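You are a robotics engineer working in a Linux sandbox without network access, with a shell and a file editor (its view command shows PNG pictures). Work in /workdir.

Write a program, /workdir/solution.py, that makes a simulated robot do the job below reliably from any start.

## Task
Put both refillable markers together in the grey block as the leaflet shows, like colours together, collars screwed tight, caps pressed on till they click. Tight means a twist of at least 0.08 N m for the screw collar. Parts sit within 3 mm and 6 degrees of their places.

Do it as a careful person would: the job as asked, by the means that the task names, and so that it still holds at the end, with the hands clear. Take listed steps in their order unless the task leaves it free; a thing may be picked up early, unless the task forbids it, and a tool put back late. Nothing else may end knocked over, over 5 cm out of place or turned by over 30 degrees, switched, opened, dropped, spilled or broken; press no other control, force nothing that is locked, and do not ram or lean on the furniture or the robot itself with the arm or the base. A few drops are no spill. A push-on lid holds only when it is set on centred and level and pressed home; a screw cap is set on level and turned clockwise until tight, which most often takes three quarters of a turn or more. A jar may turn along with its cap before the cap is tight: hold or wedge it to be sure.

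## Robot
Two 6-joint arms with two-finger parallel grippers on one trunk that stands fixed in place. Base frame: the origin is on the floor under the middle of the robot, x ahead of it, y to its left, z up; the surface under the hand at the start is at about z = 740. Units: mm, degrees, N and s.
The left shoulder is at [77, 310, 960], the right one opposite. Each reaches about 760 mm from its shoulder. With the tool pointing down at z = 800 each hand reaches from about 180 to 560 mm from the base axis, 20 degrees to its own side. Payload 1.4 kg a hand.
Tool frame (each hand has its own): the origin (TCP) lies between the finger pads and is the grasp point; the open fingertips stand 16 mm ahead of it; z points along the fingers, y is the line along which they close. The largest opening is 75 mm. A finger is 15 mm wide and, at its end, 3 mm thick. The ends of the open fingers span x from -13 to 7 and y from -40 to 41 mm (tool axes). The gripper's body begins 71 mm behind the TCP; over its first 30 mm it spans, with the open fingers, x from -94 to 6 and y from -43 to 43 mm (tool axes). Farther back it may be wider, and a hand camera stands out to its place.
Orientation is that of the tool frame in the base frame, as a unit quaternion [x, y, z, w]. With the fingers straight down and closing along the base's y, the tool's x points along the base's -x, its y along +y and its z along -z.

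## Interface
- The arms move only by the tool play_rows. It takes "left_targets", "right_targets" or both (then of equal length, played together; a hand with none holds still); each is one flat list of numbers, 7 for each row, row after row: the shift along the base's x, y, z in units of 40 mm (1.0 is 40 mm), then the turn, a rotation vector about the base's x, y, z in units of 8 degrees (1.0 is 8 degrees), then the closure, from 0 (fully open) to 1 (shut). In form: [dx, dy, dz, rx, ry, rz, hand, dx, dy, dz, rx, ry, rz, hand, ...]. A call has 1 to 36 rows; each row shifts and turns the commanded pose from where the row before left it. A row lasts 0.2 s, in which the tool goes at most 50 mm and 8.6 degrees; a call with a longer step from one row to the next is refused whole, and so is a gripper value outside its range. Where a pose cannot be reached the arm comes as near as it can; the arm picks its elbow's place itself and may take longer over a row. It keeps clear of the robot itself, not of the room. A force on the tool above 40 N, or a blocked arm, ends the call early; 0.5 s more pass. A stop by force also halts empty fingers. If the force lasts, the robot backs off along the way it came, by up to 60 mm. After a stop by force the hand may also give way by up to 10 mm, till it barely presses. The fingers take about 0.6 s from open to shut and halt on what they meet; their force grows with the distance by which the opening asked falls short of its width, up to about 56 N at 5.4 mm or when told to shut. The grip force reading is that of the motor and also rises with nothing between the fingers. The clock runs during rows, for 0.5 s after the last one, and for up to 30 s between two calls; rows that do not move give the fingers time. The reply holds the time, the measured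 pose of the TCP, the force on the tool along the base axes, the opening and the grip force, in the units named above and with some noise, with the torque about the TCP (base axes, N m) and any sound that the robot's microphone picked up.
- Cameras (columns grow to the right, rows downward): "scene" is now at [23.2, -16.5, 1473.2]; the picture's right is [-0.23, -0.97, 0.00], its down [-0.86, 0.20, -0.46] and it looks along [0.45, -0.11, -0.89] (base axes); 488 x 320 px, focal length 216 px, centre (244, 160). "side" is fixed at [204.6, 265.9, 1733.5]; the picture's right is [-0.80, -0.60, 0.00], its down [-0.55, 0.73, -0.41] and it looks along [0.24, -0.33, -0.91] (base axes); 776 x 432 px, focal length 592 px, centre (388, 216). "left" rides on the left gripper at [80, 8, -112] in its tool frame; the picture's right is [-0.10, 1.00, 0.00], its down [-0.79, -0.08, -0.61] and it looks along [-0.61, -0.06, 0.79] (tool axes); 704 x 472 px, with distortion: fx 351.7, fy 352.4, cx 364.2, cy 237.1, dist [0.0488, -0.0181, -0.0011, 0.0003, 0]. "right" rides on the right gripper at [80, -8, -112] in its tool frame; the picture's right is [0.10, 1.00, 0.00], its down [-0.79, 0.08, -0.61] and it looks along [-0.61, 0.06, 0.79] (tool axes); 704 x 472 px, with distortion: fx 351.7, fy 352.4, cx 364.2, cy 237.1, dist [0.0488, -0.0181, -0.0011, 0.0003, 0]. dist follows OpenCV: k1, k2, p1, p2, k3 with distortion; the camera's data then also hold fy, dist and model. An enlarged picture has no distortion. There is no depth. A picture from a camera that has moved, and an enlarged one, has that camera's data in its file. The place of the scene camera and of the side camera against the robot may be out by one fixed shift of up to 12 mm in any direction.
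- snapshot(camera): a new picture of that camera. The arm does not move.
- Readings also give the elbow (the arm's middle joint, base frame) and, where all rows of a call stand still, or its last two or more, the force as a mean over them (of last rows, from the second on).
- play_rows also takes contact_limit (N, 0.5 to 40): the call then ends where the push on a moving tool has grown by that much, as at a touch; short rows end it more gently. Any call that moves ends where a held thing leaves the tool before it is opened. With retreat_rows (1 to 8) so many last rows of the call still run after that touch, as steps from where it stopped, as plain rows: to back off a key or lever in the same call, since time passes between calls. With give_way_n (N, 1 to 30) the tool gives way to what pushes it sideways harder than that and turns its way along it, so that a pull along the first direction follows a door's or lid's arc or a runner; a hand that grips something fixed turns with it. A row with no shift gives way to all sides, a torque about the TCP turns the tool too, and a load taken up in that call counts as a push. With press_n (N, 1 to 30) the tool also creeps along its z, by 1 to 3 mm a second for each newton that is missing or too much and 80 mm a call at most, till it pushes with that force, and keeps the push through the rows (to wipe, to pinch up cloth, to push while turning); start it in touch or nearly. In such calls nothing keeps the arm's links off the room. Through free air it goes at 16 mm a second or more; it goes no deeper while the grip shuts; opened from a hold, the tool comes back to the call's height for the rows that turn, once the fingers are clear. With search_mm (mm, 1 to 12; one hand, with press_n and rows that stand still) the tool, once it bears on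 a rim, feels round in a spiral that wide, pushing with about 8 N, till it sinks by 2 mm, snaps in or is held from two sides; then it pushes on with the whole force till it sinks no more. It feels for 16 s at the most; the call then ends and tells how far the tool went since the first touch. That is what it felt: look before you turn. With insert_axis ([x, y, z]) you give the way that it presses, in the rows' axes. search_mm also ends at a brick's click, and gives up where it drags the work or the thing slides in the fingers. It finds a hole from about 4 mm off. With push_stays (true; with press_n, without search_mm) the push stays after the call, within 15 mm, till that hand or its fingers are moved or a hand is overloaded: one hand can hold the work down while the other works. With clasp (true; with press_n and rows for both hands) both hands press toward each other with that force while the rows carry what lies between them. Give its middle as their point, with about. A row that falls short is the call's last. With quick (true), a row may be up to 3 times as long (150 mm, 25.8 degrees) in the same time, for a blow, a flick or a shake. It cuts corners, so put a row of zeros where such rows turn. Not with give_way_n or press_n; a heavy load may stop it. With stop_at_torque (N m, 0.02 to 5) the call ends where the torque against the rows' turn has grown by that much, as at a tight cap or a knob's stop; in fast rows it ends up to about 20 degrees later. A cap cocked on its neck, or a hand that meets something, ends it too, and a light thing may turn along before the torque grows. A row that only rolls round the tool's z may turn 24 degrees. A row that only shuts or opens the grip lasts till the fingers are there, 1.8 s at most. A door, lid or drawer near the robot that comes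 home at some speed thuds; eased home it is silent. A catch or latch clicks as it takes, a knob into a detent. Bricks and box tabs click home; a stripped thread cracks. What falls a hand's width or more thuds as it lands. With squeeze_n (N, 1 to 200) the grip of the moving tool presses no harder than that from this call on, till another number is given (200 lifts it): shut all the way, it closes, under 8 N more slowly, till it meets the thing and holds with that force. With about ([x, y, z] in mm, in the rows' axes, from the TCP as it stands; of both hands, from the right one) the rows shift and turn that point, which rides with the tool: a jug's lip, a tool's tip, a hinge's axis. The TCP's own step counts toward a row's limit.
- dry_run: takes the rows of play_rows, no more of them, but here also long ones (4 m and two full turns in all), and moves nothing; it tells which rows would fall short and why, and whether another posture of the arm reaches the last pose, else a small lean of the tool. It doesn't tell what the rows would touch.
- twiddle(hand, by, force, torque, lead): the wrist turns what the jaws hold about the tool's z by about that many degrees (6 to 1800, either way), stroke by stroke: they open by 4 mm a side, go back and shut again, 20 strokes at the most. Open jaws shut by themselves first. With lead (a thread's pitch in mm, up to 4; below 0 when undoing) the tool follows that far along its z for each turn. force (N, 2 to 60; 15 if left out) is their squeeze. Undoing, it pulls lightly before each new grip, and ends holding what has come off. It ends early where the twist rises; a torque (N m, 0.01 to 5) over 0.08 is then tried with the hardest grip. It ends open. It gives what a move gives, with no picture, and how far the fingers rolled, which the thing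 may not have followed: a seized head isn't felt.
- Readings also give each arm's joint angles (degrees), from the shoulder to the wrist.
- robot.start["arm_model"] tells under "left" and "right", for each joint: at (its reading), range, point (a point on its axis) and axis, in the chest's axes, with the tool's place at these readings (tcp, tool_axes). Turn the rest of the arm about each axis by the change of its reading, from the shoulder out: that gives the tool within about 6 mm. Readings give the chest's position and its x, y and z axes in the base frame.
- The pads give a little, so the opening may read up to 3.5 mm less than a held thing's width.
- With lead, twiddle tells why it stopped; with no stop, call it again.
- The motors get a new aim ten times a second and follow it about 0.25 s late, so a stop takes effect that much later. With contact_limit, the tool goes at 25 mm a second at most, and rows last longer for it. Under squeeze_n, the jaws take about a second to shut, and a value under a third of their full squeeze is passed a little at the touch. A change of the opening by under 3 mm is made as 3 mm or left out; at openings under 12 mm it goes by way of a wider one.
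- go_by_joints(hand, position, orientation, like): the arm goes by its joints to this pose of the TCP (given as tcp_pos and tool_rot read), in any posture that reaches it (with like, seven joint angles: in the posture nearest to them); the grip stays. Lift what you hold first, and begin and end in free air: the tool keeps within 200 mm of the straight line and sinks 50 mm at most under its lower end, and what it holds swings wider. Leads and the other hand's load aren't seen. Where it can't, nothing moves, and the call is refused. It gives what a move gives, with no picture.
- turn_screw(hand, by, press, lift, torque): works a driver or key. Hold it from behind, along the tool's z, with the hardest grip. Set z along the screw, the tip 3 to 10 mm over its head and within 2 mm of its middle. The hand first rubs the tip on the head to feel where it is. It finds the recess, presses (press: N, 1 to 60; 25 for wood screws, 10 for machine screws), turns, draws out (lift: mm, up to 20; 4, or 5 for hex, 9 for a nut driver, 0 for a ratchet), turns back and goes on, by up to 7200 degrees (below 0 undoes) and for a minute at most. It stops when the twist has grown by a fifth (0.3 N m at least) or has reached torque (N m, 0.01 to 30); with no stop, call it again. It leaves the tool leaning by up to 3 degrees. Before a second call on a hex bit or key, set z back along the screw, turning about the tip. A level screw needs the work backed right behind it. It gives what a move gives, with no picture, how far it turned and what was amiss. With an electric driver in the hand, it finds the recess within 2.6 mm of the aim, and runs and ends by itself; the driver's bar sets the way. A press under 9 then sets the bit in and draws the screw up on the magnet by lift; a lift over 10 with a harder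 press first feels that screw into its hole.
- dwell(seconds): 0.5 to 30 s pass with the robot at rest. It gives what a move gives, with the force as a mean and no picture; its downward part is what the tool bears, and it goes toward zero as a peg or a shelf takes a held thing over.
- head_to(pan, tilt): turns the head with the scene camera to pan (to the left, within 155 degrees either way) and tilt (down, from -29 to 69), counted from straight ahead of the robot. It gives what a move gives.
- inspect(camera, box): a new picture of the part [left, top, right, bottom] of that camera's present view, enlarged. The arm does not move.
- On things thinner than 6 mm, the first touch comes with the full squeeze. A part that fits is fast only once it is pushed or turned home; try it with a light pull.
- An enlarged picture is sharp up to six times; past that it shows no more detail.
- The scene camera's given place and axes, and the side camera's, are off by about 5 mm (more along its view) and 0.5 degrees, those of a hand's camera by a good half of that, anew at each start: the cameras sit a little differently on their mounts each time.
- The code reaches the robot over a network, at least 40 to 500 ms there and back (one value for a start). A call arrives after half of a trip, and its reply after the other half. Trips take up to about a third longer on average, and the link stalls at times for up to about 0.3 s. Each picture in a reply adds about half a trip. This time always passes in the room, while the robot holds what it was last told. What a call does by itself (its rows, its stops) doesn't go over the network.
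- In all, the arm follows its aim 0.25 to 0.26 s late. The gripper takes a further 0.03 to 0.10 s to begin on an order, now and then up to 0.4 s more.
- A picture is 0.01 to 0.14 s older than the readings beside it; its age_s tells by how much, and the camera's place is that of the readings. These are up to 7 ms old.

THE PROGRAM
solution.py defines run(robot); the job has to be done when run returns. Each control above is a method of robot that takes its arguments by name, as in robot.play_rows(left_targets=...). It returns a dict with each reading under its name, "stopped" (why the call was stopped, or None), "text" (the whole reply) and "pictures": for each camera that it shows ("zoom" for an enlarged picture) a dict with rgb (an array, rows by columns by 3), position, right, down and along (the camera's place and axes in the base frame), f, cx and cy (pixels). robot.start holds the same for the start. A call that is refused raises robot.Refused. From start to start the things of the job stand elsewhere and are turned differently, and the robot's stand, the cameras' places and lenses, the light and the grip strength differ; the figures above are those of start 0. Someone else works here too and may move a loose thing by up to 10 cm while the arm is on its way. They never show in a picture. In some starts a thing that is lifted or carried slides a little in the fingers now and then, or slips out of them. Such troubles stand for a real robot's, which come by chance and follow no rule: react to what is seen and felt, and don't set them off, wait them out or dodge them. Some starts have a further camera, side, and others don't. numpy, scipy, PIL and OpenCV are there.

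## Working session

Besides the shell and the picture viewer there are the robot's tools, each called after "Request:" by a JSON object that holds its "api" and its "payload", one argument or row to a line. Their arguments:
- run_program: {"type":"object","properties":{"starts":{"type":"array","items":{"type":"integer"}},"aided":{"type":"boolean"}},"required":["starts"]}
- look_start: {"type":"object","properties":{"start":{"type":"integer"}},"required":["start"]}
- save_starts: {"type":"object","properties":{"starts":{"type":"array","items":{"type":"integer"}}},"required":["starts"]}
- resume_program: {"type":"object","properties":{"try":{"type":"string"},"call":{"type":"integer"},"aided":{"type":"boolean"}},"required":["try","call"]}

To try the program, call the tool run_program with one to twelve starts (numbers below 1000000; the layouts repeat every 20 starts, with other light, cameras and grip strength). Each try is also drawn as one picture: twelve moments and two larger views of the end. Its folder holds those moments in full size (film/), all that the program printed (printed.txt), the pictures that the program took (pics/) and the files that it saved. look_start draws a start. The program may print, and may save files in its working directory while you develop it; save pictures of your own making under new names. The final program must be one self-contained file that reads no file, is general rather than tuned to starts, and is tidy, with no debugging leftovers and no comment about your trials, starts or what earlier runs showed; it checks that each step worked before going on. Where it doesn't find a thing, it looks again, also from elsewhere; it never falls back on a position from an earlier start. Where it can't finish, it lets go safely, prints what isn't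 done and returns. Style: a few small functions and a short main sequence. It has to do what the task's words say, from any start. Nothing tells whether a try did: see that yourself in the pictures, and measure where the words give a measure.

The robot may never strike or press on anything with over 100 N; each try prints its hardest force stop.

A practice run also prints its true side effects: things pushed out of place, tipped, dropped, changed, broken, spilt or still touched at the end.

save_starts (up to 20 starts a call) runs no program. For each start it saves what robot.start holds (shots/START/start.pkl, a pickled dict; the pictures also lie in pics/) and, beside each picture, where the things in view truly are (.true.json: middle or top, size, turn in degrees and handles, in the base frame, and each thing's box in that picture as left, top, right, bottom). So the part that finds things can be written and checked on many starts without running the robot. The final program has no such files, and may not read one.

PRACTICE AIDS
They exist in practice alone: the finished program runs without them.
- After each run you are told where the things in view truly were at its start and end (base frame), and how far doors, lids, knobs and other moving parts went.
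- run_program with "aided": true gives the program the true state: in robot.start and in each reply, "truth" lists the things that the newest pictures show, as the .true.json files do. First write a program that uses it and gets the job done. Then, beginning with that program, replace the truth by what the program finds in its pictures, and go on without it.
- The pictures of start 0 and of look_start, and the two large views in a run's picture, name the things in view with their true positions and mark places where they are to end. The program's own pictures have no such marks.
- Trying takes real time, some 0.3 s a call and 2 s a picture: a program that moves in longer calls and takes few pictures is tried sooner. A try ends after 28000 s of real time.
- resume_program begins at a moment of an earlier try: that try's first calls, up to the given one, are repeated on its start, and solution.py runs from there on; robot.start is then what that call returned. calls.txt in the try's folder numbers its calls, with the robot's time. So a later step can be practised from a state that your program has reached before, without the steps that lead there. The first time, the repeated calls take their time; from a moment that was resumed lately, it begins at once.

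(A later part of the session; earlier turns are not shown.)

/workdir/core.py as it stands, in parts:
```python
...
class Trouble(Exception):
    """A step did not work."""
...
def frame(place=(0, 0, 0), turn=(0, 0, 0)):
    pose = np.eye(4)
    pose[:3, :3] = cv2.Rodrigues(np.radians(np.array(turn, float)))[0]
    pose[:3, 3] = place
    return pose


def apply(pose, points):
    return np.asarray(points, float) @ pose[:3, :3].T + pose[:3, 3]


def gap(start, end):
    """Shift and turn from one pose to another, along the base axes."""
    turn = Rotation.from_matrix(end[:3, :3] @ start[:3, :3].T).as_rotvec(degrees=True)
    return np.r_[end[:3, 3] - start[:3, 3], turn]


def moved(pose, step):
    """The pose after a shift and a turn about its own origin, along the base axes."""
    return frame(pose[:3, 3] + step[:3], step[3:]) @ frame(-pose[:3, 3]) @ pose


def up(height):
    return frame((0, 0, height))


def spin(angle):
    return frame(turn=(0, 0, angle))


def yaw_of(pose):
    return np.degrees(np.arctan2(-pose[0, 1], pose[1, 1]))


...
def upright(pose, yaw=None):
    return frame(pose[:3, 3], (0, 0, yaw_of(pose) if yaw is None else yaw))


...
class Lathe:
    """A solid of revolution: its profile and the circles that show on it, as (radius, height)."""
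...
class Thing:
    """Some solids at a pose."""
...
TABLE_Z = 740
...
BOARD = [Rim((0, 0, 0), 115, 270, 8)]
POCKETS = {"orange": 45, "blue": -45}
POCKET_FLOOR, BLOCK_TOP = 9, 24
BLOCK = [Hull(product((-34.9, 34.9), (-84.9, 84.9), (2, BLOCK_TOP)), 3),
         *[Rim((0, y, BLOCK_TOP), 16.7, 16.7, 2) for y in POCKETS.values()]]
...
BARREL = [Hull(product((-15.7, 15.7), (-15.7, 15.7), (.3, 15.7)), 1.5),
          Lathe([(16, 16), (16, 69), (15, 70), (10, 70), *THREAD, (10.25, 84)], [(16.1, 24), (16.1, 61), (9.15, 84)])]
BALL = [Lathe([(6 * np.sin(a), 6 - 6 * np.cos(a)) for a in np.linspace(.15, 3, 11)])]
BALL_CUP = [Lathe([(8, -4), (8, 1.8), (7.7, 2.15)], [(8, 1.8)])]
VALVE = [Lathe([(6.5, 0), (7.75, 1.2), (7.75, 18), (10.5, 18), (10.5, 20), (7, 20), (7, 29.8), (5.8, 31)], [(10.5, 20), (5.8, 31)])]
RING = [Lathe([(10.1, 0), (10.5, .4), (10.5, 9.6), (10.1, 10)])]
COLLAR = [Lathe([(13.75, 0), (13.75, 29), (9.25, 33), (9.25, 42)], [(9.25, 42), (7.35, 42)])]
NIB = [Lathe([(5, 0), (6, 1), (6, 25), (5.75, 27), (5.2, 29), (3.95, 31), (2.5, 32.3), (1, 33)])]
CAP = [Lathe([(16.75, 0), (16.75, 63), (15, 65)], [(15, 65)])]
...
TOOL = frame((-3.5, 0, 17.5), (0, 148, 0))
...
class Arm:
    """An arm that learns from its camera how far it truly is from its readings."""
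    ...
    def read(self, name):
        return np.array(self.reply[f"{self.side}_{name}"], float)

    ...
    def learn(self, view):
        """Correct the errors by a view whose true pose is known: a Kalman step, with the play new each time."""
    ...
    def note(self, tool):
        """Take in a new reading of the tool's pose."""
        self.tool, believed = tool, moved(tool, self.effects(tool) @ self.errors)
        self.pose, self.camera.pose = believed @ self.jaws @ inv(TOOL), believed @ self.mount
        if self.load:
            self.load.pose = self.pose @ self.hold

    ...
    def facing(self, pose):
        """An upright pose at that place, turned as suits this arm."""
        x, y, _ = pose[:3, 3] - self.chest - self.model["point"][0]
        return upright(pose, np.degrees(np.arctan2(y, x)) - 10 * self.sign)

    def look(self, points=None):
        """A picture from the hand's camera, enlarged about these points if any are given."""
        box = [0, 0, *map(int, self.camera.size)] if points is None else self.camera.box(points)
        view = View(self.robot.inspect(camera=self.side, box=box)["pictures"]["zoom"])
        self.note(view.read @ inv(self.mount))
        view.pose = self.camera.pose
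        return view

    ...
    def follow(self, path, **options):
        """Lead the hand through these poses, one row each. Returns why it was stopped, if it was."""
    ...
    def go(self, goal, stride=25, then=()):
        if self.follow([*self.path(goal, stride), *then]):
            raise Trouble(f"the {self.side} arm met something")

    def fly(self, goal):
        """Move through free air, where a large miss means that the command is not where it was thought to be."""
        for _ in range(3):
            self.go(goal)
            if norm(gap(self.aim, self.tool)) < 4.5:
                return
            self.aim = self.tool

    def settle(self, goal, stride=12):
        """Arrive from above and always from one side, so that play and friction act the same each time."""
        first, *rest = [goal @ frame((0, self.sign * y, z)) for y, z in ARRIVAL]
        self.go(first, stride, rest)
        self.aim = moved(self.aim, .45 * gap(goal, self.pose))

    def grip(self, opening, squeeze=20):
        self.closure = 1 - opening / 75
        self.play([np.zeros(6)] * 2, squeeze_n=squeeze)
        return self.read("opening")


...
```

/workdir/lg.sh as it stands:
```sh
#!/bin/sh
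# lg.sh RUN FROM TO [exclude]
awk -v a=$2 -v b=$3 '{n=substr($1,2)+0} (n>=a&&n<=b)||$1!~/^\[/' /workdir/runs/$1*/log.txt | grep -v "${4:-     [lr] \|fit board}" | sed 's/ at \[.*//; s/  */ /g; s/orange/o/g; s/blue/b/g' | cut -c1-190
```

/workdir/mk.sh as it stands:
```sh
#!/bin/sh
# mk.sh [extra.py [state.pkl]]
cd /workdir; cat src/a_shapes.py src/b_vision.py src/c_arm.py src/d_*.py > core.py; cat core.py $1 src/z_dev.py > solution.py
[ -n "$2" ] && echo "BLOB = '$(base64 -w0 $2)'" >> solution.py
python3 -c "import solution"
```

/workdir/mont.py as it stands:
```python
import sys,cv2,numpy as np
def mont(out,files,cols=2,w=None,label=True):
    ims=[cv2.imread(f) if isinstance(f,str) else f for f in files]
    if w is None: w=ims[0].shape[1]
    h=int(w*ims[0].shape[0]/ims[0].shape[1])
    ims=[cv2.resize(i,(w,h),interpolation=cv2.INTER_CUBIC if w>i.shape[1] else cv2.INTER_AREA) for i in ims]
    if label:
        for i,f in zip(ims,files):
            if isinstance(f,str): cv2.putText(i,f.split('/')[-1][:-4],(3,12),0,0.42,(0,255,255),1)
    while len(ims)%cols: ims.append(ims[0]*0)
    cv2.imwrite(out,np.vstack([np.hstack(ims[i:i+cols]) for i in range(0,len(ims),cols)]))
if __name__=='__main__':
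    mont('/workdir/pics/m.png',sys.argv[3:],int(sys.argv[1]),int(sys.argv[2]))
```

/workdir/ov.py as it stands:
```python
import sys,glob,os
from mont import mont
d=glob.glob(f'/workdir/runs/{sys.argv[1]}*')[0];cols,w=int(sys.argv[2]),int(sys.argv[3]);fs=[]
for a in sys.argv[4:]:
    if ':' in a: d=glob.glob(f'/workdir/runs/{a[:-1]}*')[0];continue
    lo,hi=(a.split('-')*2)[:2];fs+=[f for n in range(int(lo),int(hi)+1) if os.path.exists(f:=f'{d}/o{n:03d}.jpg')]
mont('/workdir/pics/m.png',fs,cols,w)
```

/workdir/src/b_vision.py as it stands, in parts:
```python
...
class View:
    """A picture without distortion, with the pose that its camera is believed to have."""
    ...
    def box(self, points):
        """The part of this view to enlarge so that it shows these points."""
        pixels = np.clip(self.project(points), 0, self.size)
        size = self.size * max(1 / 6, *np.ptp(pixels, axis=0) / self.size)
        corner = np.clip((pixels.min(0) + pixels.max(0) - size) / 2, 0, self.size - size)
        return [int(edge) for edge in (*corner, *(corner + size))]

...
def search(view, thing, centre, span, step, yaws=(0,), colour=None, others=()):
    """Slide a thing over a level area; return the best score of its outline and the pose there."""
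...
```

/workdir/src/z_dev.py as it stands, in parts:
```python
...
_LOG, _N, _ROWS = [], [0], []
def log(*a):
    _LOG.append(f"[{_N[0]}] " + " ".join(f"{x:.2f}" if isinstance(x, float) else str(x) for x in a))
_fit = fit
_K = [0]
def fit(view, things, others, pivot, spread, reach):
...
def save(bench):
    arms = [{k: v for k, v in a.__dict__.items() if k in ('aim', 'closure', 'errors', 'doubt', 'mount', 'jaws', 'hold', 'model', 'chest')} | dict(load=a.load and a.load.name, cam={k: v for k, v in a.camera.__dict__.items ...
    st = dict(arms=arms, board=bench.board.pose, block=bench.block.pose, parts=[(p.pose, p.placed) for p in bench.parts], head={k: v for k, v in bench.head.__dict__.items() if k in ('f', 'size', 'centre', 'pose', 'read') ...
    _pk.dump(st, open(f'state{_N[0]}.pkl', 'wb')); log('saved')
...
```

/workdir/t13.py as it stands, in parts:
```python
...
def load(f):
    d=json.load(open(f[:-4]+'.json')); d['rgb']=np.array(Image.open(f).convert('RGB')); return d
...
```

```bash
cd /workdir && ./lg.sh 019 239 290 | grep -v "hold \|fit o_barrel"; ./lg.sh 019 290 400 "fit\|hold"
```

```text
[244] fit o_nib q 0.95 d [-3.19 -3.31 -0.09 0.01 -0.01 0. ]
[244] pick o nib [ -0.98 -4.14 -28.04]
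[246] fit o_nib q 0.95 d [-0.29 -0.59 -0.11 0.02 -0.01 -0. ]
[246] pick o nib [ 0.17 -0.29 -0.24]
[249] fit o_nib q 0.86 d [ 0. 0. 0.4 -0.78 -1.07 -0. ]
[254] fit o_nib q 0.98 d [ 0. 0. 0.05 0.11 -0.27 -0. ]
[254] line o nib [-1.31 0.14 -5.67 0.28 0.92 0.31]
[256] fit o_nib q 0.97 d [ 0. 0.02 -0.01 -0.03 0.23 -0. ]
[256] line o nib [ 0.28 -1.17 0.76 -0.26 -0.27 0.15]
[258] fit o_nib q 0.96 d [ 0. -0.03 0. 0.16 0.12 -0. ]
[258] line o nib [ 0.71 -0.38 0.76 -0.38 -0.1 0.15]
[260] fit o_nib q 0.99 d [ 0. -0.01 -0.02 0.07 -0.06 -0. ]
[260] line o nib [-0.22 0.26 -0.59 0.12 -0.01 0.17]
[262] fit o_nib q 0.89 d [ 0. 0.01 -0.07 0.07 0.49 -0. ]
[262] down o nib [ -0.02 0.36 98.06 0.18 0.38 -11.51]
[262] saved
[264] fit o_nib q 0.93 d [ 0. -0.03 -0.04 0.01 0.51 -0. ]
[264] down o nib [ 1.35 0.01 97.18 0.16 -0.2 -11.16] [(-101.0, 0, [542.0, 44.0, 873.0])]
[266] fit o_nib q 0.89 d [ 0. -0.02 -0.03 -0.1 0.41 0. ]
[266] down o nib [ 2.69 -1.05 96.97 0.13 -0.17 -11.16] [(-101.0, 1, [544.0, 44.0, 873.0])]
[269] [(-115.0, 0, [541.0, 44.0, 873.0])]
[274] fit o_cap q 0.95 d [ 0.8 -0.78 0.62 0.11 -0.1 -0. ]
[274] pick o cap [ -0.87 -0.65 -53.66]
[276] fit o_cap q 0.98 d [ 0.22 0.26 -0.06 0.05 -0.09 0. ]
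[276] pick o cap [ 0.31 -1.25 0.97]
[278] fit o_cap q 0.98 d [ 0.14 -0.03 -0.15 -0.02 -0.01 0. ]
[278] pick o cap [ 0.31 -0.03 -0.33]
[281] fit o_cap q 1.00 d [ 0.35 0.08 0.25 -0.05 -0.03 0. ]
[286] fit o_cap q 0.98 d [ 0. -0.03 0.01 -0.01 0. -0. ]
[286] line o cap [ 1.55 -3.69 -1.18 -0.37 -0.18 -0.21]
[288] fit o_cap q 0.97 d [-0.01 0.01 0.01 -0. -0. 0. ]
[288] line o cap [ 0.11 -1.04 -0.17 -0.21 0.02 0.27]
[290] fit o_cap q 0.99 d [ 0.01 0.01 0.02 -0.01 0. -0. ]
[290] line o cap [ 0.1 -0.05 0.17 -0.21 -0.01 0.34]
[290] line o cap [ 0.1 -0.05 0.17 -0.21 -0.01 0.34]
[291] l 30 [ -0.4 1.1 -62. -0.1 -0. 0.2] t 523.50 F [-0.5, -0.2, 1.5] M [0.01, -0.02, 0.03] op 32.20 19.70 
[292] down o cap [ 1.07 -0.68 70.67 -0. -0.1 -18.59]
[292] saved
[293] l 2 [-0.1 0. -2. 0. 0. -0. ] t 525.50 F [3.8, -1.6, 5.6] M [0.03, 0.07, 0.01] op 32.20 19.30 
[294] down o cap [ 2.55 -1.09 70.1 0.38 0.12 -18.6 ] [(-109.0, 1, [542.0, 43.0, 863.0])]
[295] l 2 [-0. 0. -2. -0. -0. 0.] t 527.50 F [1.6, 0.5, 6.0] M [0.02, 0.08, 0.0] op 32.20 19.00 
[296] down o cap [ 1.99 -1.62 69.76 0.73 0.59 -18.63] [(-109.0, 1, [543.0, 43.0, 863.0])]
[297] l 2 [-0. 0. -2. -0. -0. -0.] t 529.50 F [-4.0, 1.0, 6.5] M [0.03, 0.07, -0.02] op 32.20 19.20 
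[298] down o cap [ 2.25 -1.11 69.56 0.73 0.62 -18.57] [(-110.0, 1, [543.0, 43.0, 863.0])]
[299] l 2 [-0. 0. -3. 0. -0. 0.] t 531.40 F [-0.7, -0.3, 8.8] M [0.07, 0.12, 0.03] op 32.20 19.10 
[300] down o cap [ 3.36 -1.21 68.8 1.16 1.37 -18.57] [(-110.0, 2, [544.0, 42.0, 863.0])]
[301] l 2 [-0. 0. -3. -0. -0. -0.] t 533.30 F [-0.9, 0.9, 10.7] M [0.02, 0.14, 0.04] op 32.20 18.60 ['heard: snap']
[302] down o cap [ 3.59 -1.87 68.13 1.32 2.88 -18.42] [(-110.0, 3, [545.0, 41.0, 862.0])]
[303] l 2 [-0. 0. -3. -0. -0. -0.] t 535.30 F [-1.2, 0.3, 11.0] M [0.08, 0.15, 0.03] op 32.20 18.90 
[304] down o cap [ 4.31 -2.94 68.19 1.92 4.28 -18.38] [(-111.0, 5, [547.0, 40.0, 863.0])]
[305] l 2 [0. 0. 0. 0. 0. 0.] {'squeeze_n': 20} t 538.30 F [-1.2, -0.3, -0.2] M [0.0, 0.02, -0.01] op 45.30 0.10 
[306] l 5 [ 8.2 -6. 62.9 -2. -2.4 0.5] t 540.20 F [-1.3, 0.3, -2.4] M [0.0, -0.04, 0.01] op 45.30 0.20 
[307] [(-110.0, 0, [540.0, 45.0, 862.0])]
```

```bash
cd /workdir && cat > t14.py <<'E'
from core import *
import pickle,sys
np.set_printoptions(suppress=True, precision=2, linewidth=200)
R=pickle.load(open('runs/019_start25/rows.pkl','rb'))
p0=None
for n,h,k,r in R:
    if h=='left' and 291<=n<=305:
        T=frame(r['left_tcp_pos'],Rotation.from_quat(r['left_tool_rot']).as_rotvec(degrees=True))@inv(TOOL)
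        if p0 is None: p0=T; j0=np.array(r['left_joint angles'])
        print(n,gap(np.eye(4),inv(p0)@T),np.array(r['left_joint angles'])-j0)
        if n==301: print({a:b for a,b in r.items() if not a.startswith(('left','right','text','truth'))})
import collections
print([ (n,r['heard']) for run in ('014_start25','015_start25','016_start25','013_start3','019_start25') for n,h,k,r in pickle.load(open(f'runs/{run}/rows.pkl','rb')) if h!='truth' and r.get('heard')])
print([r for r in R if r[1]=='truth'][-1][3][0])
E
python3 t14.py; python3 ov.py 019 3 460 262 269 290 292 302 307; nproc
```

```text
291 [ 0. -0.  0.  0.  0.  0.] [0. 0. 0. 0. 0. 0. 0.]
293 [ 1.59  0.42 -0.56 -0.05 -0.55 -0.09] [ 0.   0.   0.   0.4 -0.9 -0.1  0. ]
295 [ 2.24 -0.62 -1.16  0.05 -0.86 -0.07] [ 0.1 -0.1  0.   0.8 -1.4 -0.1  0. ]
297 [ 2.28  0.16 -1.45  0.02 -0.87  0.04] [ 0.   0.   0.   0.8 -1.4 -0.1  0. ]
299 [ 3.67  0.75 -2.03 -0.   -1.15 -0.01] [ 0.   0.   0.   0.9 -2.  -0.2  0. ]
301 [ 5.63  0.55 -3.07 -0.36 -2.03  0.04] [-0.1 -0.2  0.   2.  -3.7 -0.5  0.3]
{'stopped': None, 'time': 533.3, 'chest position': [-0.2, 0.3, 960.0], 'chest axes': [[1.0, 0.0, 0.0003], [0.0, 1.0, 0.0], [-0.0003, 0.0, 1.0]], 'head pan, tilt': [-0.1, 54.9], 'heard': 'snap'}
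303 [ 8.07  0.39 -3.34 -0.31 -2.62  0.12] [-0.1 -0.2  0.   2.3 -4.6 -0.5  0.5]
305 [ 9.73  0.35 -0.5  -0.33 -3.13  0.3 ] [-0.1 -0.4  0.   2.3 -4.8 -0.6  0.7]
[(301, 'snap')]
{'name': 'marker barrel', 'centre': [540.0, 45.0, 801.0], 'size': [32.0, 32.0, 84.0], 'yaw': -90.0, 'tilt': 0, 'foot_top_z': [759.0, 843.0]}
2
```

View /workdir/pics/m.png

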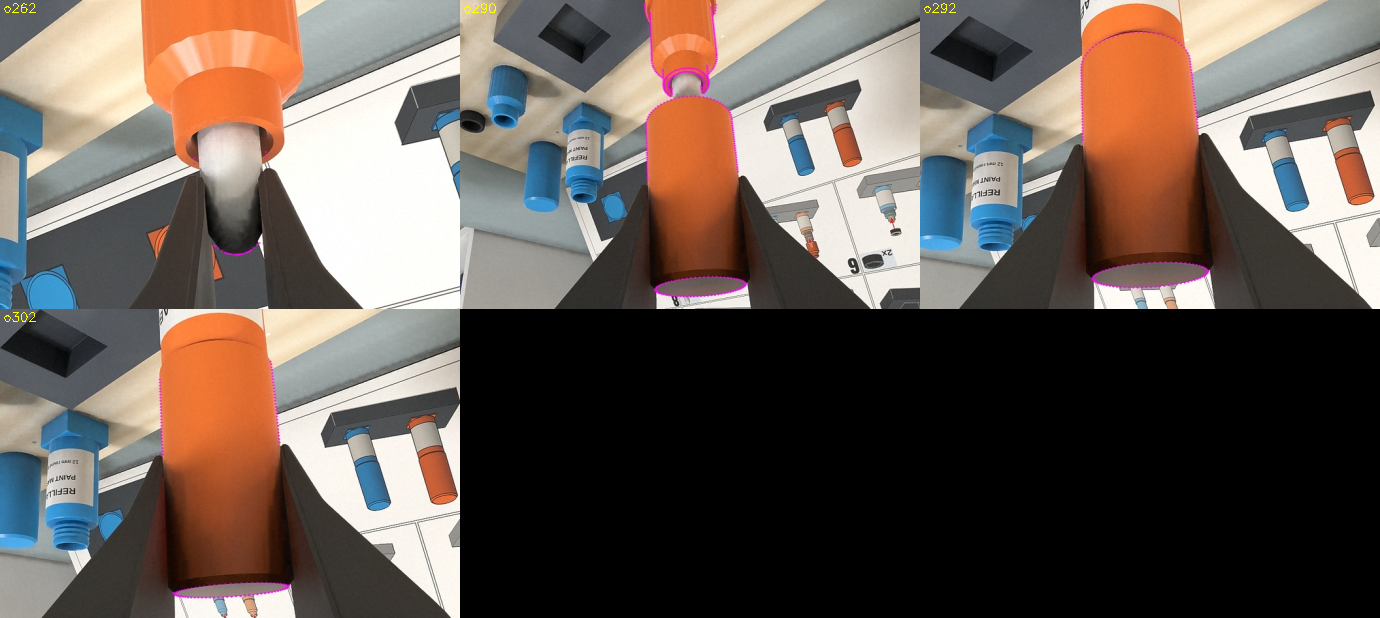

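```bash
cd /workdir && cp src/d_task.py src/old_task.py && cat > src/d_task.py <<'E'


# ---------------------------------------------------------------- finding things

# For each kind of part, in the leaflet's order: its colour at some height, what it stands in, its size,
# the height and force at which it is held, and the heights in the marker at which its foot enters and rests.
Kind = namedtuple("Kind", "solids colour stand width height hold squeeze mouth seat")
RACK = [Lathe([(13, 0), (13, 10)])]
KINDS = {
    "barrel": Kind(BARREL, ("own", 75), None, 32, 84, 45, 20, BLOCK_TOP - POCKET_FLOOR, 0),
    "ball": Kind(BALL, None, BALL_CUP, 12, 12, 3.3, 10, 84, 82),
    "valve": Kind(VALVE, ("green", 25), RACK, 14, 31, 22.6, 15, 84, 66),
    "ring": Kind(RING, ("dark", 12), None, 21, 10, 1.8, 3, 97, 86),
    "collar": Kind(COLLAR, ("own", 15), None, 27.5, 42, 10, 15, 97, 79),
    "nib": Kind(NIB, ("pale", 24), RACK, 12, 33, 18, 5, 112, 97),
    "cap": Kind(CAP, ("own", 32), None, 33.5, 65, 25, 20, 130, 70),
}
SHOULDER = 70


class Part(Thing):
    def __init__(self, colour, noun):
        self.colour, self.noun, self.kind, self.placed = colour, noun, KINDS[noun], False
        super().__init__(f"{colour} {noun}", self.kind.solids)

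    def surround(self, margin):
        return around(self.pose, self.kind.width / 2 + margin + 3, -margin, self.kind.height + margin)


def around(pose, radius, low, high):
    return apply(pose, [(radius * np.cos(a), radius * np.sin(a), z) for a in np.arange(8) * np.pi / 4 for z in (low, high)])


def refine(view, things, others, pivot, spread, reach):
    """Move the things to where the view shows them, up to reach mm away. Returns how well they match."""
    reach = 2 + int(reach * view.f / norm(pivot[:3, 3] - view.pose[:3, 3]))
    motion, match = fit(view, things, others, pivot, spread, reach)
    if match > .45:
        for thing in things:
            thing.pose = motion @ thing.pose
    return match


class Bench:
    """Where everything is."""

    def __init__(self, robot):
        self.robot = robot
        self.arms = [Arm(robot, side) for side in ("left", "right")]
        self.board, self.block = Thing("board", BOARD), Thing("block", BLOCK)
        self.parts = [Part(colour, noun) for noun in KINDS for colour in POCKETS]

    def things(self):
        return [thing for thing in (self.block, *self.parts) if thing.pose is not None]

    def marker(self, colour):
        return [part for part in self.parts if part.placed and part.colour == colour]

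    def head_view(self, wide, points):
        return View(self.robot.inspect(camera="scene", box=wide.box(points))["pictures"]["zoom"], wide.pose)

    def find_board(self):
        self.robot.head_to(pan=0, tilt=55)
        self.head = wide = View(self.robot.snapshot(camera="scene")["pictures"]["scene"])
        _, self.board.pose = search(wide, self.board, frame((480, 0, TABLE_Z + 10)), (200, 240), 8, np.arange(-90, 90, 2))
        self.block.pose = self.board.pose
        view = self.head_view(wide, around(self.board.pose, 300, 0, 0))
        if refine(view, [self.board, self.block], [], self.board.pose, [10, 10, 10, 1, 1, 2], 12) < .7:
            raise Trouble("no board")
        wide.pose = upright(self.board.pose) @ inv(self.board.pose) @ wide.pose
        self.board.pose = self.block.pose = upright(self.board.pose)

    def find_parts(self, colour):
        centre = self.board.pose @ frame((0, np.sign(POCKETS[colour]) * 170, 0))
        view = self.head_view(self.head, around(centre, 140, 0, 80))
        others = [self.block] + [part for part in self.parts if part.placed]
        for noun in ("cap", "collar", "barrel", "valve", "ring", "nib", "ball"):
            part = next(part for part in self.parts if part.name == f"{colour} {noun}")
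            if not part.placed:
                probe = part.kind.colour and (part.kind.colour[0].replace("own", colour), part.kind.colour[1])
                shape = Thing(noun, BALL + BALL_CUP) if noun == "ball" else part
                score, pose = search(view, shape, centre @ up(4 * (noun == "ball")), (130, 170), 1.5, colour=probe, others=others)
                log("survey", part.name, float(score), pose[:3, 3])
                if part.pose is None or norm(gap(part.pose, pose)[:3]) > 7:
                    part.pose = pose
                others.append(part)

    def sight(self, arm):
        """Let the arm learn where it is from how its camera sees block and board."""
        view, fingers = arm.look(), arm.fingers()
        effects = arm.effects(arm.tool)
        doubt = np.sqrt(np.diag(effects @ arm.doubt @ effects.T)[3:].max())
        scene = [Thing(thing.name, thing.solids, thing.pose) for thing in (self.board, *self.things())]
        for turn in (doubt + .4, .3 * doubt + .4):
            motion, match = fit(view, scene[:2], scene + fingers, view.pose, [4 * turn] * 3 + [turn] * 3, 22 * turn)
            for thing in scene:
                thing.pose = motion @ thing.pose
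        if match > .75:
            view.pose = self.board.pose @ inv(scene[0].pose) @ view.pose
            arm.learn(view)
        return match > .75

    def measure(self, arm, view, things, pivot, spread, reach):
        stands = [Thing("stand", part.kind.stand, part.pose) for part in things
                  if part.kind.stand and not part.placed and part is not arm.load]
        return refine(view, things, self.things() + stands + arm.fingers(), pivot, spread, reach) > .45


# ---------------------------------------------------------------- handling

def travel(bench, arm, goal):
    """Rise over everything on the board and go to above the goal."""
    level = max(part.pose[2, 3] + part.kind.height for part in bench.parts if part is not arm.load)
    level += 15 + (arm.load.kind.hold if arm.load else 0)
    for pose in (arm.pose, goal):
        arm.fly(up(max(0, level - pose[2, 3])) @ pose)


def rest(arm):
    return frame((330, 330 * arm.sign, TABLE_Z + 200))


def find_fingers(arm):
    """Measure where the fingers are against the hand's camera, over one background after another."""
    best = .45
    for place in ((280, 200, 110), (340, 130, 110), (330, 300, 150)):
        arm.fly(frame(np.multiply(place, (1, arm.sign, 1)) + (0, 0, TABLE_Z), (0, 30, 0)))
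        view = arm.look(apply(arm.pose @ TOOL, list(product((-25, 15), (-52, 52), (-10, 22)))))
        tips, shanks = arm.fingers()
        for reach in (9, 1):
            match = refine(view, [tips], [shanks], tips.pose, [3, 3, 3, .1, .1, .1], reach)
            shanks.pose = tips.pose
        if match > best:
            best, arm.jaws = match, arm.jaws @ inv(arm.pose @ TOOL) @ tips.pose
            arm.note(arm.tool)
        if best > .8:
            return


def calibrate(bench, arm):
    find_fingers(arm)
    arm.closure = .8
    arm.fly(arm.facing(bench.block.pose @ frame((-65, 80 * arm.sign, 135))) @ frame(turn=(0, 17, 0)))
    if not bench.sight(arm):
        raise Trouble("no sight")
    arm.go(arm.facing(bench.block.pose @ frame((-40, 90 * arm.sign, 100))))
    bench.sight(arm)
    arm.fly(rest(arm))


def twist(part):
    return 5 if part.noun == "barrel" else .01


def see_held(bench, arm, view):
    part = arm.load
    spread = [.05, 1, 3, 1, 3, .01, 6] if part.noun in ("ring", "nib") else [3, 1, 3, 1, 5, twist(part)]
    if arm.read("opening") < part.kind.width / 2 or part.noun != "ball" and not bench.measure(arm, view, [part], arm.pose @ up(4), spread, 3):
        raise Trouble(f"the {part.name} is not in the fingers")
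    arm.hold = inv(arm.pose) @ part.pose
    log('hold', gap(np.eye(4), arm.hold @ up(part.kind.hold)))


def pick(bench, arm, part):
    kind = part.kind
    arm.closure = 1 - (kind.width + 16) / 75
    travel(bench, arm, arm.facing(part.pose))
    bench.sight(arm)
    arm.settle(arm.facing(part.pose) @ up(kind.height + 12), 20)
    for reach in (6, 2, 2, 2, 2):
        if not bench.measure(arm, arm.look(part.surround(reach)), [part], part.pose, [3, 3, .5, .1, .1, twist(part)], reach):
            raise Trouble(f"the {part.name} is not where it was")
        goal = arm.facing(part.pose) @ up(kind.hold)
        miss = (inv(arm.pose) @ goal)[:3, 3]
        log("pick", part.name, miss)
        if all(abs(miss) < np.array([1, .8, .6]) * (2 if kind.width > 25 else 1)):
            break
        arm.settle(goal)
    if not -4 < arm.grip(0, kind.squeeze) - kind.width < 1:
        raise Trouble(f"the {part.name} was not caught properly")
    arm.load, arm.hold = part, inv(arm.pose) @ part.pose
    arm.hold[1, 3] = 0
    arm.go(up(15) @ arm.pose, 4)
    see_held(bench, arm, arm.look(part.surround(5)))


def seat_of(bench, part):
    """The foot of the marker that the part belongs to."""
    marker = [other for other in bench.marker(part.colour) if other is not part]
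    return marker[0].pose if marker else bench.block.pose @ frame((0, POCKETS[part.colour], POCKET_FLOOR))


def hand_for(bench, arm, height):
    """The pose of the hand that puts its load on the marker's axis, with its foot at that height."""
    axis = seat_of(bench, arm.load) @ up(height)
    turn = (yaw_of(arm.facing(axis)) - yaw_of(axis @ inv(arm.hold)) + 180) % 360 - 180
    return axis @ spin(90 * round(turn / 90) if arm.load.noun == "barrel" else turn) @ inv(arm.hold)


def see_joint(bench, arm, part):
    """Measure a part and its marker in one picture. Returns the part's pose in the marker."""
    below = [other for other in bench.marker(part.colour) if other is not part]
    if not below:
        bench.sight(arm)
    mouth = seat_of(bench, part) @ up(min(84, part.kind.mouth))
    view = arm.look(np.vstack([around(mouth, 26, -40, 0), part.surround(5)]))
    if part is arm.load:
        see_held(bench, arm, view)
    if below and not bench.measure(arm, view, below, mouth, [2, 2, 1, .7, .7, .01], 3):
        raise Trouble(f"the {part.colour} marker is not where it was")
    if part.placed and not bench.measure(arm, view, [part], part.pose @ up(part.kind.height / 2), [2, 2, 2, 2, 2, twist(part)], 3):
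        raise Trouble(f"the {part.name} is not in its seat")
    log("joint", part.name, gap(np.eye(4), inv(seat_of(bench, part)) @ part.pose))
    return inv(seat_of(bench, part)) @ part.pose


def line_up(bench, arm, part):
    travel(bench, arm, hand_for(bench, arm, part.kind.mouth + 10))
    arm.settle(hand_for(bench, arm, part.kind.mouth + 7), 20)
    bench.sight(arm)
    for slack in (.6, .6, .7, .8, .9, 1, 1.1):
        see_joint(bench, arm, part)
        goal = hand_for(bench, arm, part.kind.mouth + 2.5)
        miss = gap(part.pose, goal @ arm.hold)
        log("line", part.name, miss)
        if norm(miss[:2]) < slack and norm(miss[2:]) < 2:
            return
        arm.settle(goal)
    raise Trouble(f"the {part.name} could not be lined up")


def lower(bench, arm, part):
    for height in sorted({max(part.kind.mouth - 5, part.kind.seat), part.kind.seat}, reverse=True):
        arm.go(hand_for(bench, arm, height - .5), 2)
        if see_joint(bench, arm, part)[2, 3] > height + 3:
            raise Trouble(f"the {part.name} does not go in")


def press(bench, arm, cap):
    arm.grip(0, 35)
    home = aim = arm.pose
    for depth in range(3, 40, 3):
        stopped = arm.follow([aim @ frame((-.6 * depth, 0, -depth), (0, .2 * depth, 0))] * 2)
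        heard = arm.reply.get("heard") or ""
        log("press", depth, gap(np.eye(4), inv(home) @ arm.pose), arm.read("wrist_force"), heard)
        if stopped or "snap" in heard or "click" in heard:
            break
        aim = moved(aim, gap(arm.pose, home) * (.6, .6, 0, .6, .6, 0))
    arm.follow([home])
    see_joint(bench, arm, cap)


def release(bench, arm):
    part, arm.load = arm.load, None
    arm.grip(part.kind.width + 12)
    part.pose, part.placed = seat_of(bench, part) @ up(16 if part.noun == "ball" else part.kind.seat), True
    arm.go(up(part.kind.height - part.kind.hold + 8) @ arm.pose, 10)
    if part.noun != "ball" and see_joint(bench, arm, part)[2, 3] > part.kind.seat + 2:
        raise Trouble(f"the {part.name} sits too high")


def screw(bench, arm, collar):
    stops = 0
    for _ in range(30):
        arm.grip(41)
        if see_joint(bench, arm, collar)[2, 3] < SHOULDER + .7 and stops >= 2:
            return
        centre = arm.facing(collar.pose @ up(10)) @ spin(10 * arm.sign)
        arm.go(centre @ spin(38), 6)
        arm.grip(0, 15)
        stopped = arm.follow([centre @ frame((0, 0, -1.5 - 3 * a / 360), (0, 0, 38 - a)) for a in np.linspace(0, 76, 14)], stop_at_torque=.2)
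        log('stroke', stopped, yaw_of(arm.pose), arm.read('moment'), arm.read('wrist_force'), gap(centre, arm.pose))
        stops = stops + 1 if stopped and "torque" in stopped else 0
    raise Trouble(f"the {collar.name} does not get tight")


def install(bench, arm, part):
    for attempt in range(4):
        try:
            if not part.placed:
                if not arm.load:
                    bench.find_parts(part.colour)
                    pick(bench, arm, part)
                line_up(bench, arm, part)
                lower(bench, arm, part)
                if part.noun == "cap":
                    press(bench, arm, part)
                release(bench, arm)
            if part.noun == "collar":
                screw(bench, arm, part)
            return True
        except Trouble as trouble:
            log("TROUBLE", trouble)
            save(bench)
            arm.look()
            if "fingers" in str(trouble) or "met" in str(trouble) or "caught" in str(trouble):
                arm.load = None
                arm.grip(part.kind.width + 16)
        finally:
            if not arm.load:
                travel(bench, arm, rest(arm))
                save(bench)


def run(robot):
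    bench = Bench(robot)
    for arm in bench.arms:
        arm.fly(rest(arm))
    bench.find_board()
    for colour in POCKETS:
        bench.find_parts(colour)
    for arm in bench.arms:
        calibrate(bench, arm)
    failed = set()
    for part in bench.parts:
        arm = bench.arms[POCKETS[part.colour] < 0]
        if part.colour not in failed and not install(bench, arm, part):
            print("failed:", part.name)
            failed.add(part.colour)
            travel(bench, arm, rest(arm))
E
python3 - <<'E'
s=open('/workdir/src/z_dev.py').read()
s=s.replace('''    _LOG.append(f"[{_N[0]}] " + " ".join(f"{x:.2f}" if isinstance(x, float) else str(x) for x in a))
''','''    _LOG.append(f"[{_N[0]}] " + " ".join(f"{x:.2f}" if isinstance(x, float) else str(x) for x in a))
    if a[0] == 'TROUBLE': print(_LOG[-1][:70].replace('TROUBLE the', ''))
''')
open('/workdir/src/z_dev.py','w').write(s)
E
./mk.sh; df -h /workdir | tail -1; du -sh runs
```

```text
/dev/vda        252G  2.8G   79G   4% /
655M	runs
```

Request:
{"api": "run_program", "payload": {
  "starts": [100,101,102,103],
  "aided": true
}}

```text
start 100: the program ran to its end; ended at 395 s after 283 calls; force stops 0; side effects: none; picture: runs/020_start100/film.png
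truly, at the start (base frame, mm): marker barrel middle [610.0, 135.0, 792.0], turned -90.0 degrees; mixing ball middle [470.0, 230.0, 760.0], turned -90.0 degrees; paint valve middle [470.0, 130.0, 765.0], turned -90.0 degrees; foam ring middle [535.0, 205.0, 755.0], turned -90.0 degrees; felt nib middle [470.0, 180.0, 767.0], turned -90.0 degrees; marker barrel middle [610.0, -135.0, 792.0], turned -90.0 degrees; mixing ball middle [470.0, -230.0, 760.0], turned -90.0 degrees; paint valve middle [470.0, -130.0, 765.0], turned -90.0 degrees; foam ring middle [535.0, -205.0, 755.0], turned -90.0 degrees; felt nib middle [470.0, -180.0, 767.0], turned -90.0 degrees; screw collar middle [537.0, 135.0, 771.0], turned -90.0 degrees; marker cap middle [610.0, 210.0, 782.0], turned -90.0 degrees; screw collar middle [537.0, -135.0, 771.0], turned -90.0 degrees; marker cap middle [610.0, -210.0, 782.0], turned -90.0 degrees; filling block middle [540.0, 0.0, 762.0], turned -90.0 degrees; marker ware board middle [540.0, 0.0, 749.0], turned -90.0 degrees
truly, at the end (base frame, mm): marker barrel middle [539.0, 45.0, 801.0], turned -90.0 degrees; mixing ball middle [540.0, 45.0, 781.0], turned -109.0 degrees; paint valve middle [540.0, 44.0, 840.0], turned -95.0 degrees; foam ring middle [535.0, 205.0, 755.0], turned -90.0 degrees; felt nib middle [470.0, 180.0, 767.0], turned -90.0 degrees; marker barrel middle [540.0, -45.0, 801.0], turned -90.0 degrees; mixing ball middle [540.0, -45.0, 781.0], turned -72.0 degrees; paint valve middle [539.0, -44.0, 840.0], turned -85.0 degrees; foam ring middle [535.0, -205.0, 755.0], turned -90.0 degrees; felt nib middle [470.0, -180.0, 767.0], turned -90.0 degrees; screw collar middle [537.0, 135.0, 771.0], turned -90.0 degrees;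 marker cap middle [610.0, 210.0, 782.0], turned -90.0 degrees; screw collar middle [537.0, -135.0, 771.0], turned -90.0 degrees; marker cap middle [610.0, -210.0, 782.0], turned -90.0 degrees; filling block middle [540.0, 0.0, 762.0], turned -90.0 degrees; marker ware board middle [540.0, 0.0, 749.0], turned -90.0 degrees
[185]  orange valve is not in the fingers
[195]  orange valve is not where it was
[204]  orange valve is not where it was
[213]  orange valve is not where it was
failed: orange valve
[250]  blue valve is not in the fingers
[260]  blue valve is not where it was
[269]  blue valve is not where it was
[278]  blue valve is not where it was
failed: blue valve

start 101: the program ran to its end; ended at 752 s after 476 calls; force stops 0; side effects: none; picture: runs/020_start101/film.png
truly, at the start (base frame, mm): marker barrel middle [610.0, 135.0, 792.0], turned -90.0 degrees; mixing ball middle [470.0, 230.0, 760.0], turned -90.0 degrees; paint valve middle [470.0, 130.0, 765.0], turned -90.0 degrees; foam ring middle [535.0, 205.0, 755.0], turned -90.0 degrees; felt nib middle [470.0, 180.0, 767.0], turned -90.0 degrees; marker barrel middle [610.0, -135.0, 792.0], turned -90.0 degrees; mixing ball middle [470.0, -230.0, 760.0], turned -90.0 degrees; paint valve middle [470.0, -130.0, 765.0], turned -90.0 degrees; foam ring middle [535.0, -205.0, 755.0], turned -90.0 degrees; felt nib middle [470.0, -180.0, 767.0], turned -90.0 degrees; screw collar middle [537.0, 135.0, 771.0], turned -90.0 degrees; marker cap middle [610.0, 210.0, 782.0], turned -90.0 degrees; screw collar middle [537.0, -135.0, 771.0], turned -90.0 degrees; marker cap middle [610.0, -210.0, 782.0], turned -90.0 degrees; filling block middle [540.0, 0.0, 762.0],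 turned -90.0 degrees; marker ware board middle [540.0, 0.0, 749.0], turned -90.0 degrees
truly, at the end (base frame, mm): marker barrel middle [540.0, 45.0, 801.0], turned -90.0 degrees; mixing ball middle [538.0, 46.0, 781.0], turned -114.0 degrees; paint valve middle [539.0, 45.0, 840.0], turned -90.0 degrees; foam ring middle [539.0, 45.0, 850.0], turned -103.0 degrees; felt nib middle [540.0, 45.0, 873.0], turned -118.0 degrees; marker barrel middle [540.0, -45.0, 801.0], turned -90.0 degrees; mixing ball middle [585.0, -158.0, 756.0], turned 101.0 degrees; paint valve middle [470.0, -130.0, 765.0], turned -90.0 degrees; foam ring middle [535.0, -205.0, 755.0], turned -90.0 degrees; felt nib middle [470.0, -180.0, 767.0], turned -90.0 degrees; screw collar middle [540.0, 45.0, 850.0], turned -98.0 degrees; marker cap middle [540.0, 45.0, 862.0], turned -113.0 degrees; screw collar middle [538.0, -133.0, 771.0], turned -91.0 degrees; marker cap middle [610.0, -210.0, 782.0], turned -90.0 degrees; filling block middle [540.0, 0.0, 762.0], turned -90.0 degrees; marker ware board middle [540.0, 0.0, 749.0], turned -90.0 degrees
[128]  blue ball is not where it was
[146]  right arm met something
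[156]  blue ball is not where it was
[165]  blue ball is not where it was
failed: blue ball
[417]  orange cap does not go in
[429]  orange cap does not go in
[441]  orange cap does not go in
[471]  orange marker is not where it was
failed: orange cap

start 102: the program ran to its end; ended at 747 s after 471 calls; force stops 0; side effects: pen lid1 is still touched; picture: runs/020_start102/film.png
truly, at the start (base frame, mm): marker barrel middle [610.0, 135.0, 792.0], turned -90.0 degrees; mixing ball middle [470.0, 230.0, 760.0], turned -90.0 degrees; paint valve middle [470.0, 130.0, 765.0], turned -90.0 degrees; foam ring middle [535.0, 205.0, 755.0], turned -90.0 degrees; felt nib middle [470.0, 180.0, 767.0], turned -90.0 degrees; marker barrel middle [610.0, -135.0, 792.0], turned -90.0 degrees; mixing ball middle [470.0, -230.0, 760.0], turned -90.0 degrees; paint valve middle [470.0, -130.0, 765.0], turned -90.0 degrees; foam ring middle [535.0, -205.0, 755.0], turned -90.0 degrees; felt nib middle [470.0, -180.0, 767.0], turned -90.0 degrees; screw collar middle [537.0, 135.0, 771.0], turned -90.0 degrees; marker cap middle [610.0, 210.0, 782.0], turned -90.0 degrees; screw collar middle [537.0, -135.0, 771.0], turned -90.0 degrees; marker cap middle [610.0, -210.0, 782.0], turned -90.0 degrees
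truly, at the end (base frame, mm): marker barrel middle [540.0, 45.0, 801.0], turned -90.0 degrees; mixing ball middle [540.0, 45.0, 781.0], turned -109.0 degrees; paint valve middle [540.0, 45.0, 840.0], turned -95.0 degrees; foam ring middle [535.0, 205.0, 755.0], turned -90.0 degrees; felt nib middle [470.0, 180.0, 767.0], turned -90.0 degrees; marker barrel middle [540.0, -44.0, 801.0], turned -90.0 degrees; paint valve middle [540.0, -45.0, 840.0], turned -82.0 degrees; foam ring middle [541.0, -45.0, 850.0], turned -72.0 degrees; felt nib middle [540.0, -44.0, 873.0], turned -78.0 degrees; screw collar middle [537.0, 135.0, 771.0], turned -90.0 degrees; marker cap middle [610.0, 210.0, 782.0], turned -90.0 degrees; screw collar middle [540.0, -44.0, 850.0], turned -81.0 degrees; marker cap middle [334.0, -333.0, 940.0], turned -110.0 degrees; filling block middle [540.0, 0.0, 762.0], turned -90.0 degrees; marker ware board middle [540.0, 0.0, 749.0], turned -90.0 degrees
[175]  orange valve is not in the fingers
[185]  orange valve is not where it was
[194]  orange valve is not where it was
[203]  orange valve is not where it was
failed: orange valve
[435]  blue cap could not be lined up
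[441]  blue marker is not where it was
[449]  blue marker is not where it was
[468]  blue cap could not be lined up
failed: blue cap

start 103: the program ran to its end; ended at 1044 s after 648 calls; force stops 0; side effects: none; picture: runs/020_start103/film.png
truly, at the start (base frame, mm): marker barrel middle [610.0, 135.0, 792.0], turned -90.0 degrees; mixing ball middle [470.0, 230.0, 760.0], turned -90.0 degrees; paint valve middle [470.0, 130.0, 765.0], turned -90.0 degrees; foam ring middle [535.0, 205.0, 755.0], turned -90.0 degrees; felt nib middle [470.0, 180.0, 767.0], turned -90.0 degrees; marker barrel middle [610.0, -135.0, 792.0], turned -90.0 degrees; mixing ball middle [470.0, -230.0, 760.0], turned -90.0 degrees; paint valve middle [470.0, -130.0, 765.0], turned -90.0 degrees; foam ring middle [535.0, -205.0, 755.0], turned -90.0 degrees; felt nib middle [470.0, -180.0, 767.0], turned -90.0 degrees; screw collar middle [537.0, 135.0, 771.0], turned -90.0 degrees; marker cap middle [610.0, 210.0, 782.0], turned -90.0 degrees; screw collar middle [537.0, -135.0, 771.0], turned -90.0 degrees; marker cap middle [610.0, -210.0, 782.0], turned -90.0 degrees
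truly, at the end (base frame, mm): marker barrel middle [541.0, 45.0, 801.0], turned -90.0 degrees; mixing ball middle [542.0, 44.0, 781.0], turned -109.0 degrees; paint valve middle [541.0, 45.0, 840.0], turned -97.0 degrees; foam ring middle [541.0, 45.0, 850.0], turned -108.0 degrees; felt nib middle [541.0, 45.0, 873.0], turned -113.0 degrees; marker barrel middle [540.0, -45.0, 801.0], turned -90.0 degrees; paint valve middle [541.0, -45.0, 840.0], turned -79.0 degrees; foam ring middle [542.0, -45.0, 850.0], turned -66.0 degrees; felt nib middle [541.0, -45.0, 873.0], turned -69.0 degrees; screw collar middle [541.0, 45.0, 850.0], turned -99.0 degrees; marker cap middle [541.0, 45.0, 862.0], turned -109.0 degrees; screw collar middle [540.0, -45.0, 850.0], turned -80.0 degrees; marker cap middle [540.0, -45.0, 862.0], turned -70.0 degrees; filling block middle [540.0, 0.0, 762.0], turned -90.0 degrees; marker ware board middle [540.0, 0.0, 749.0], turned -90.0 degrees
[409]  blue collar does not go in
```

```bash
cd /workdir; ./lg.sh 020_start100 177 185 | grep -v hold; ./lg.sh 020_start101 120 147 "     [lr] \|fit board\|survey blue [cvrn]"; ./lg.sh 020_start101 411 417 | grep -v hold;  ./lg.sh 020_start102 420 441 | grep -v "hold\|joint"; ./lg.sh 020_start103 405 409 | grep -v hold; python3 ov.py 020_start100 3 470 183 185 020_start101: 128 415 417 020_start102: 432 441 020_start103: 407 409
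```

```text
[177] fit o_valve q 0.85 d [ 0.34 0.01 -0.14 0.08 0.11 0. ]
[177] fit o_barrel+ q 0.81 d [ 0.19 -0.4 0.37 0.04 0.1 -0. ]
[177] joint o valve [ 0.08 0. 90.75 0.33 -0.08 -6.79]
[177] line o valve [-0.09 -0.01 -4.25 -0.33 0.1 0.01]
[179] fit o_valve q 0.90 d [ 0. -0.01 0.01 -0.11 0.01 -0. ]
[179] fit o_barrel+ q 0.82 d [-0.2 -0.57 0.54 0.18 0.12 -0. ]
[179] joint o valve [-0.56 0.47 85.85 -0.24 0.15 -6.96]
[179] line o valve [ 0.57 -0.46 0.65 0.23 -0.16 0.11]
[181] fit o_valve q 0.88 d [-0. 0.01 -0.01 0.05 -0.01 0. ]
[181] fit o_barrel+ q 0.81 d [-0.11 -0.24 -0.39 0.03 0.03 -0. ]
[181] joint o valve [ 0.03 -0.31 87.38 0.13 -0.03 -7.02]
[181] line o valve [-0.04 0.31 -0.88 -0.13 0.03 0.14]
[183] fit o_valve q 0.89 d [-0.17 -0. 0.08 -0.07 0.01 0. ]
[183] fit o_barrel+ q 0.83 d [-0.02 -0. 0.11 -0.13 -0.17 -0. ]
[183] joint o valve [-0.75 0.09 78.56 0.24 0.31 -6.99]
[185] fit o_valve q 0.36 d [-4.67 0.7 -1.6 -0.68 15.02 0. ]
[185] TROUBLE the o valve is not in the fingers
[185] saved
[122] saved
[123] survey b ball 0.67 [ 474. -233.17 766.71]
[128] fit b_ball q 0.43 d [-1.11 -0.63 -0.15 0. -0. 0. ]
[128] TROUBLE the b ball is not where it was
[128] saved
[131] saved
[132] survey b ball 0.67 [ 474. -233.17 766.71]
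[137] fit b_ball q 0.72 d [-0.51 -0.44 -0.39 0. 0. 0. ]
[137] pick b ball [ -0.41 -0.8 -20.35]
[139] fit b_ball q 0.74 d [ 0.15 -0.01 -0.72 -0. 0. 0. ]
[139] pick b ball [-0.23 -0.36 -0.83]
[141] fit b_ball q 0.74 d [ 0.82 0. -0.5 -0. 0. 0. ]
[141] pick b ball [-0.18 -0.14 -0.27]
[144] hold [ -0.47 0.01 -0.75 -0.17 -0.11 -19.28]
[146] TROUBLE the right arm met something
[146] saved
[411] fit o_cap q 1.00 d [ 0.01 -0.01 -0. -0. 0. -0. ]
[411] fit o_barrel+ q 0.91 d [-0.37 -0.81 -0.04 0.03 -0.07 -0. ]
[411] joint o cap [ 0.49 1.07 131.78 0.21 0.08 -16.79]
[411] line o cap [-0.52 -1.06 0.72 -0.22 -0.04 -0.31]
[413] fit o_cap q 0.99 d [ 0. 0.01 -0. -0.02 0.01 -0. ]
[413] fit o_barrel+ q 0.91 d [-0.06 -0. 0.01 -0.06 -0.02 -0. ]
[413] joint o cap [ -0.08 -0.02 132.09 0.17 -0.06 -17.12]
[413] line o cap [ 0.09 0.02 0.41 -0.15 0.08 0.03]
[415] fit o_cap q 1.00 d [-0.04 0.01 0.01 0.01 -0. -0. ]
[415] fit o_barrel+ q 0.96 d [ 0.16 0.29 -0.21 0.02 0.07 -0. ]
[415] joint o cap [ 0.12 -0.09 126.05 0.15 -0.22 -17.11]
[417] fit o_cap q 0.80 d [ 0.23 0.01 -0.63 0.68 10.65 -0. ]
[417] fit o_barrel+ q 0.83 d [ 2.04 -1.1 0.96 -0.69 0.62 0. ]
[417] joint o cap [ -0.66 0.83 73.2 6.03 7.36 -17.02]
[417] TROUBLE the o cap does not go in
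[417] saved
[422] fit b_cap q 0.99 d [ 0.04 0.05 0.01 0.06 0.01 -0. ]
[422] fit b_barrel+ q 0.67 d [ 0.06 0.02 0.34 -0.7 0.91 -0. ]
[422] line b cap [ 2.62 -1.34 -4.15 -0.73 1.02 0.14]
[424] fit b_cap q 0.98 d [-0.01 -0. 0.02 -0.03 -0.03 0. ]
[424] fit b_barrel+ q 0.72 d [ 0.26 0.37 -0.14 -0.71 0.78 -0. ]
[424] line b cap [ 1.92 0.86 1.22 -0.8 0.53 0.15]
[426] fit b_cap q 0.97 d [-0.01 -0. 0. 0.03 0.01 0. ]
[426] fit b_barrel+ q 0.75 d [-0.99 0.85 -0.47 -0.64 0.64 -0. ]
[426] line b cap [-1.62 0.58 -2.5 -0.87 0.81 -0.19]
[428] fit b_cap q 0.99 d [-0.01 -0.01 0. -0.02 -0.01 0. ]
[428] fit b_barrel+ q 0.79 d [-1.75 1.71 1.02 -0.34 0.34 -0. ]
[428] line b cap [-1.14 2.03 1.96 -0.5 0.32 0.04]
[430] fit b_cap q 0.99 d [-0. -0. -0. 0.03 0.01 0. ]
[430] fit b_barrel+ q 0.80 d [-1.6 0.49 0.66 -0.16 0.12 -0. ]
[430] line b cap [-1.77 0.26 -1.23 -0.27 0.2 0.22]
[432] fit b_cap q 0.98 d [-0. -0.01 0.01 -0.02 -0.02 0. ]
[432] fit b_barrel+ q 0.78 d [ 0.56 -0.47 0.43 0.04 0.16 -0. ]
[432] line b cap [ 1.44 -0.78 1.76 -0.1 0.08 0.14]
[434] fit b_cap q 1.00 d [ 0.01 0. -0. -0.01 0.01 0. ]
[434] fit b_barrel+ q 0.79 d [-1.41 1.99 0.49 0.02 -0.28 -0. ]
[434] line b cap [-0.72 2.55 2.19 0.05 -0.53 0.26]
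[435] TROUBLE the b cap could not be lined up
[435] saved
[441] fit b_cap q 0.99 d [-0. -0.01 -0.01 0.01 0. 0. ]
[441] fit b_barrel+ q 0.43 d [ 3.09 -3.63 -2.05 -2.32 -3.01 -0. ]
[441] TROUBLE the b marker is not where it was
[441] saved
[405] fit b_collar q 0.79 d [ 0.04 -0.03 -0.02 -0.04 -0.01 0. ]
[405] fit b_barrel+ q 0.86 d [-0.53 0.62 -0.21 0.23 -0.31 -0. ]
[405] joint b collar [ 0.81 -0.66 99.52 -0.31 0.37 9.48]
[405] line b collar [-0.81 0.66 -0.01 0.34 -0.34 -0.05]
[407] fit b_collar q 0.79 d [-0.07 0.03 0. 0.1 0.06 -0. ]
[407] fit b_barrel+ q 0.84 d [-0.15 0.26 0.2 -0.46 0.46 -0. ]
[407] joint b collar [ 0.68 0.15 99.56 0.68 -0.5 9.29]
[407] line b collar [-0.68 -0.14 -0.06 -0.72 0.44 0.19]
[409] fit b_collar q 0.78 d [ 0.15 -0.05 -0.03 -0.1 0.57 0. ]
[409] fit b_barrel+ q 0.81 d [-0.28 -0. -1. 0.51 -0.4 0. ]
[409] joint b collar [ 2.76 0.99 95.77 -0.33 0.52 9.31]
[409] TROUBLE the b collar does not go in
[409] saved
```

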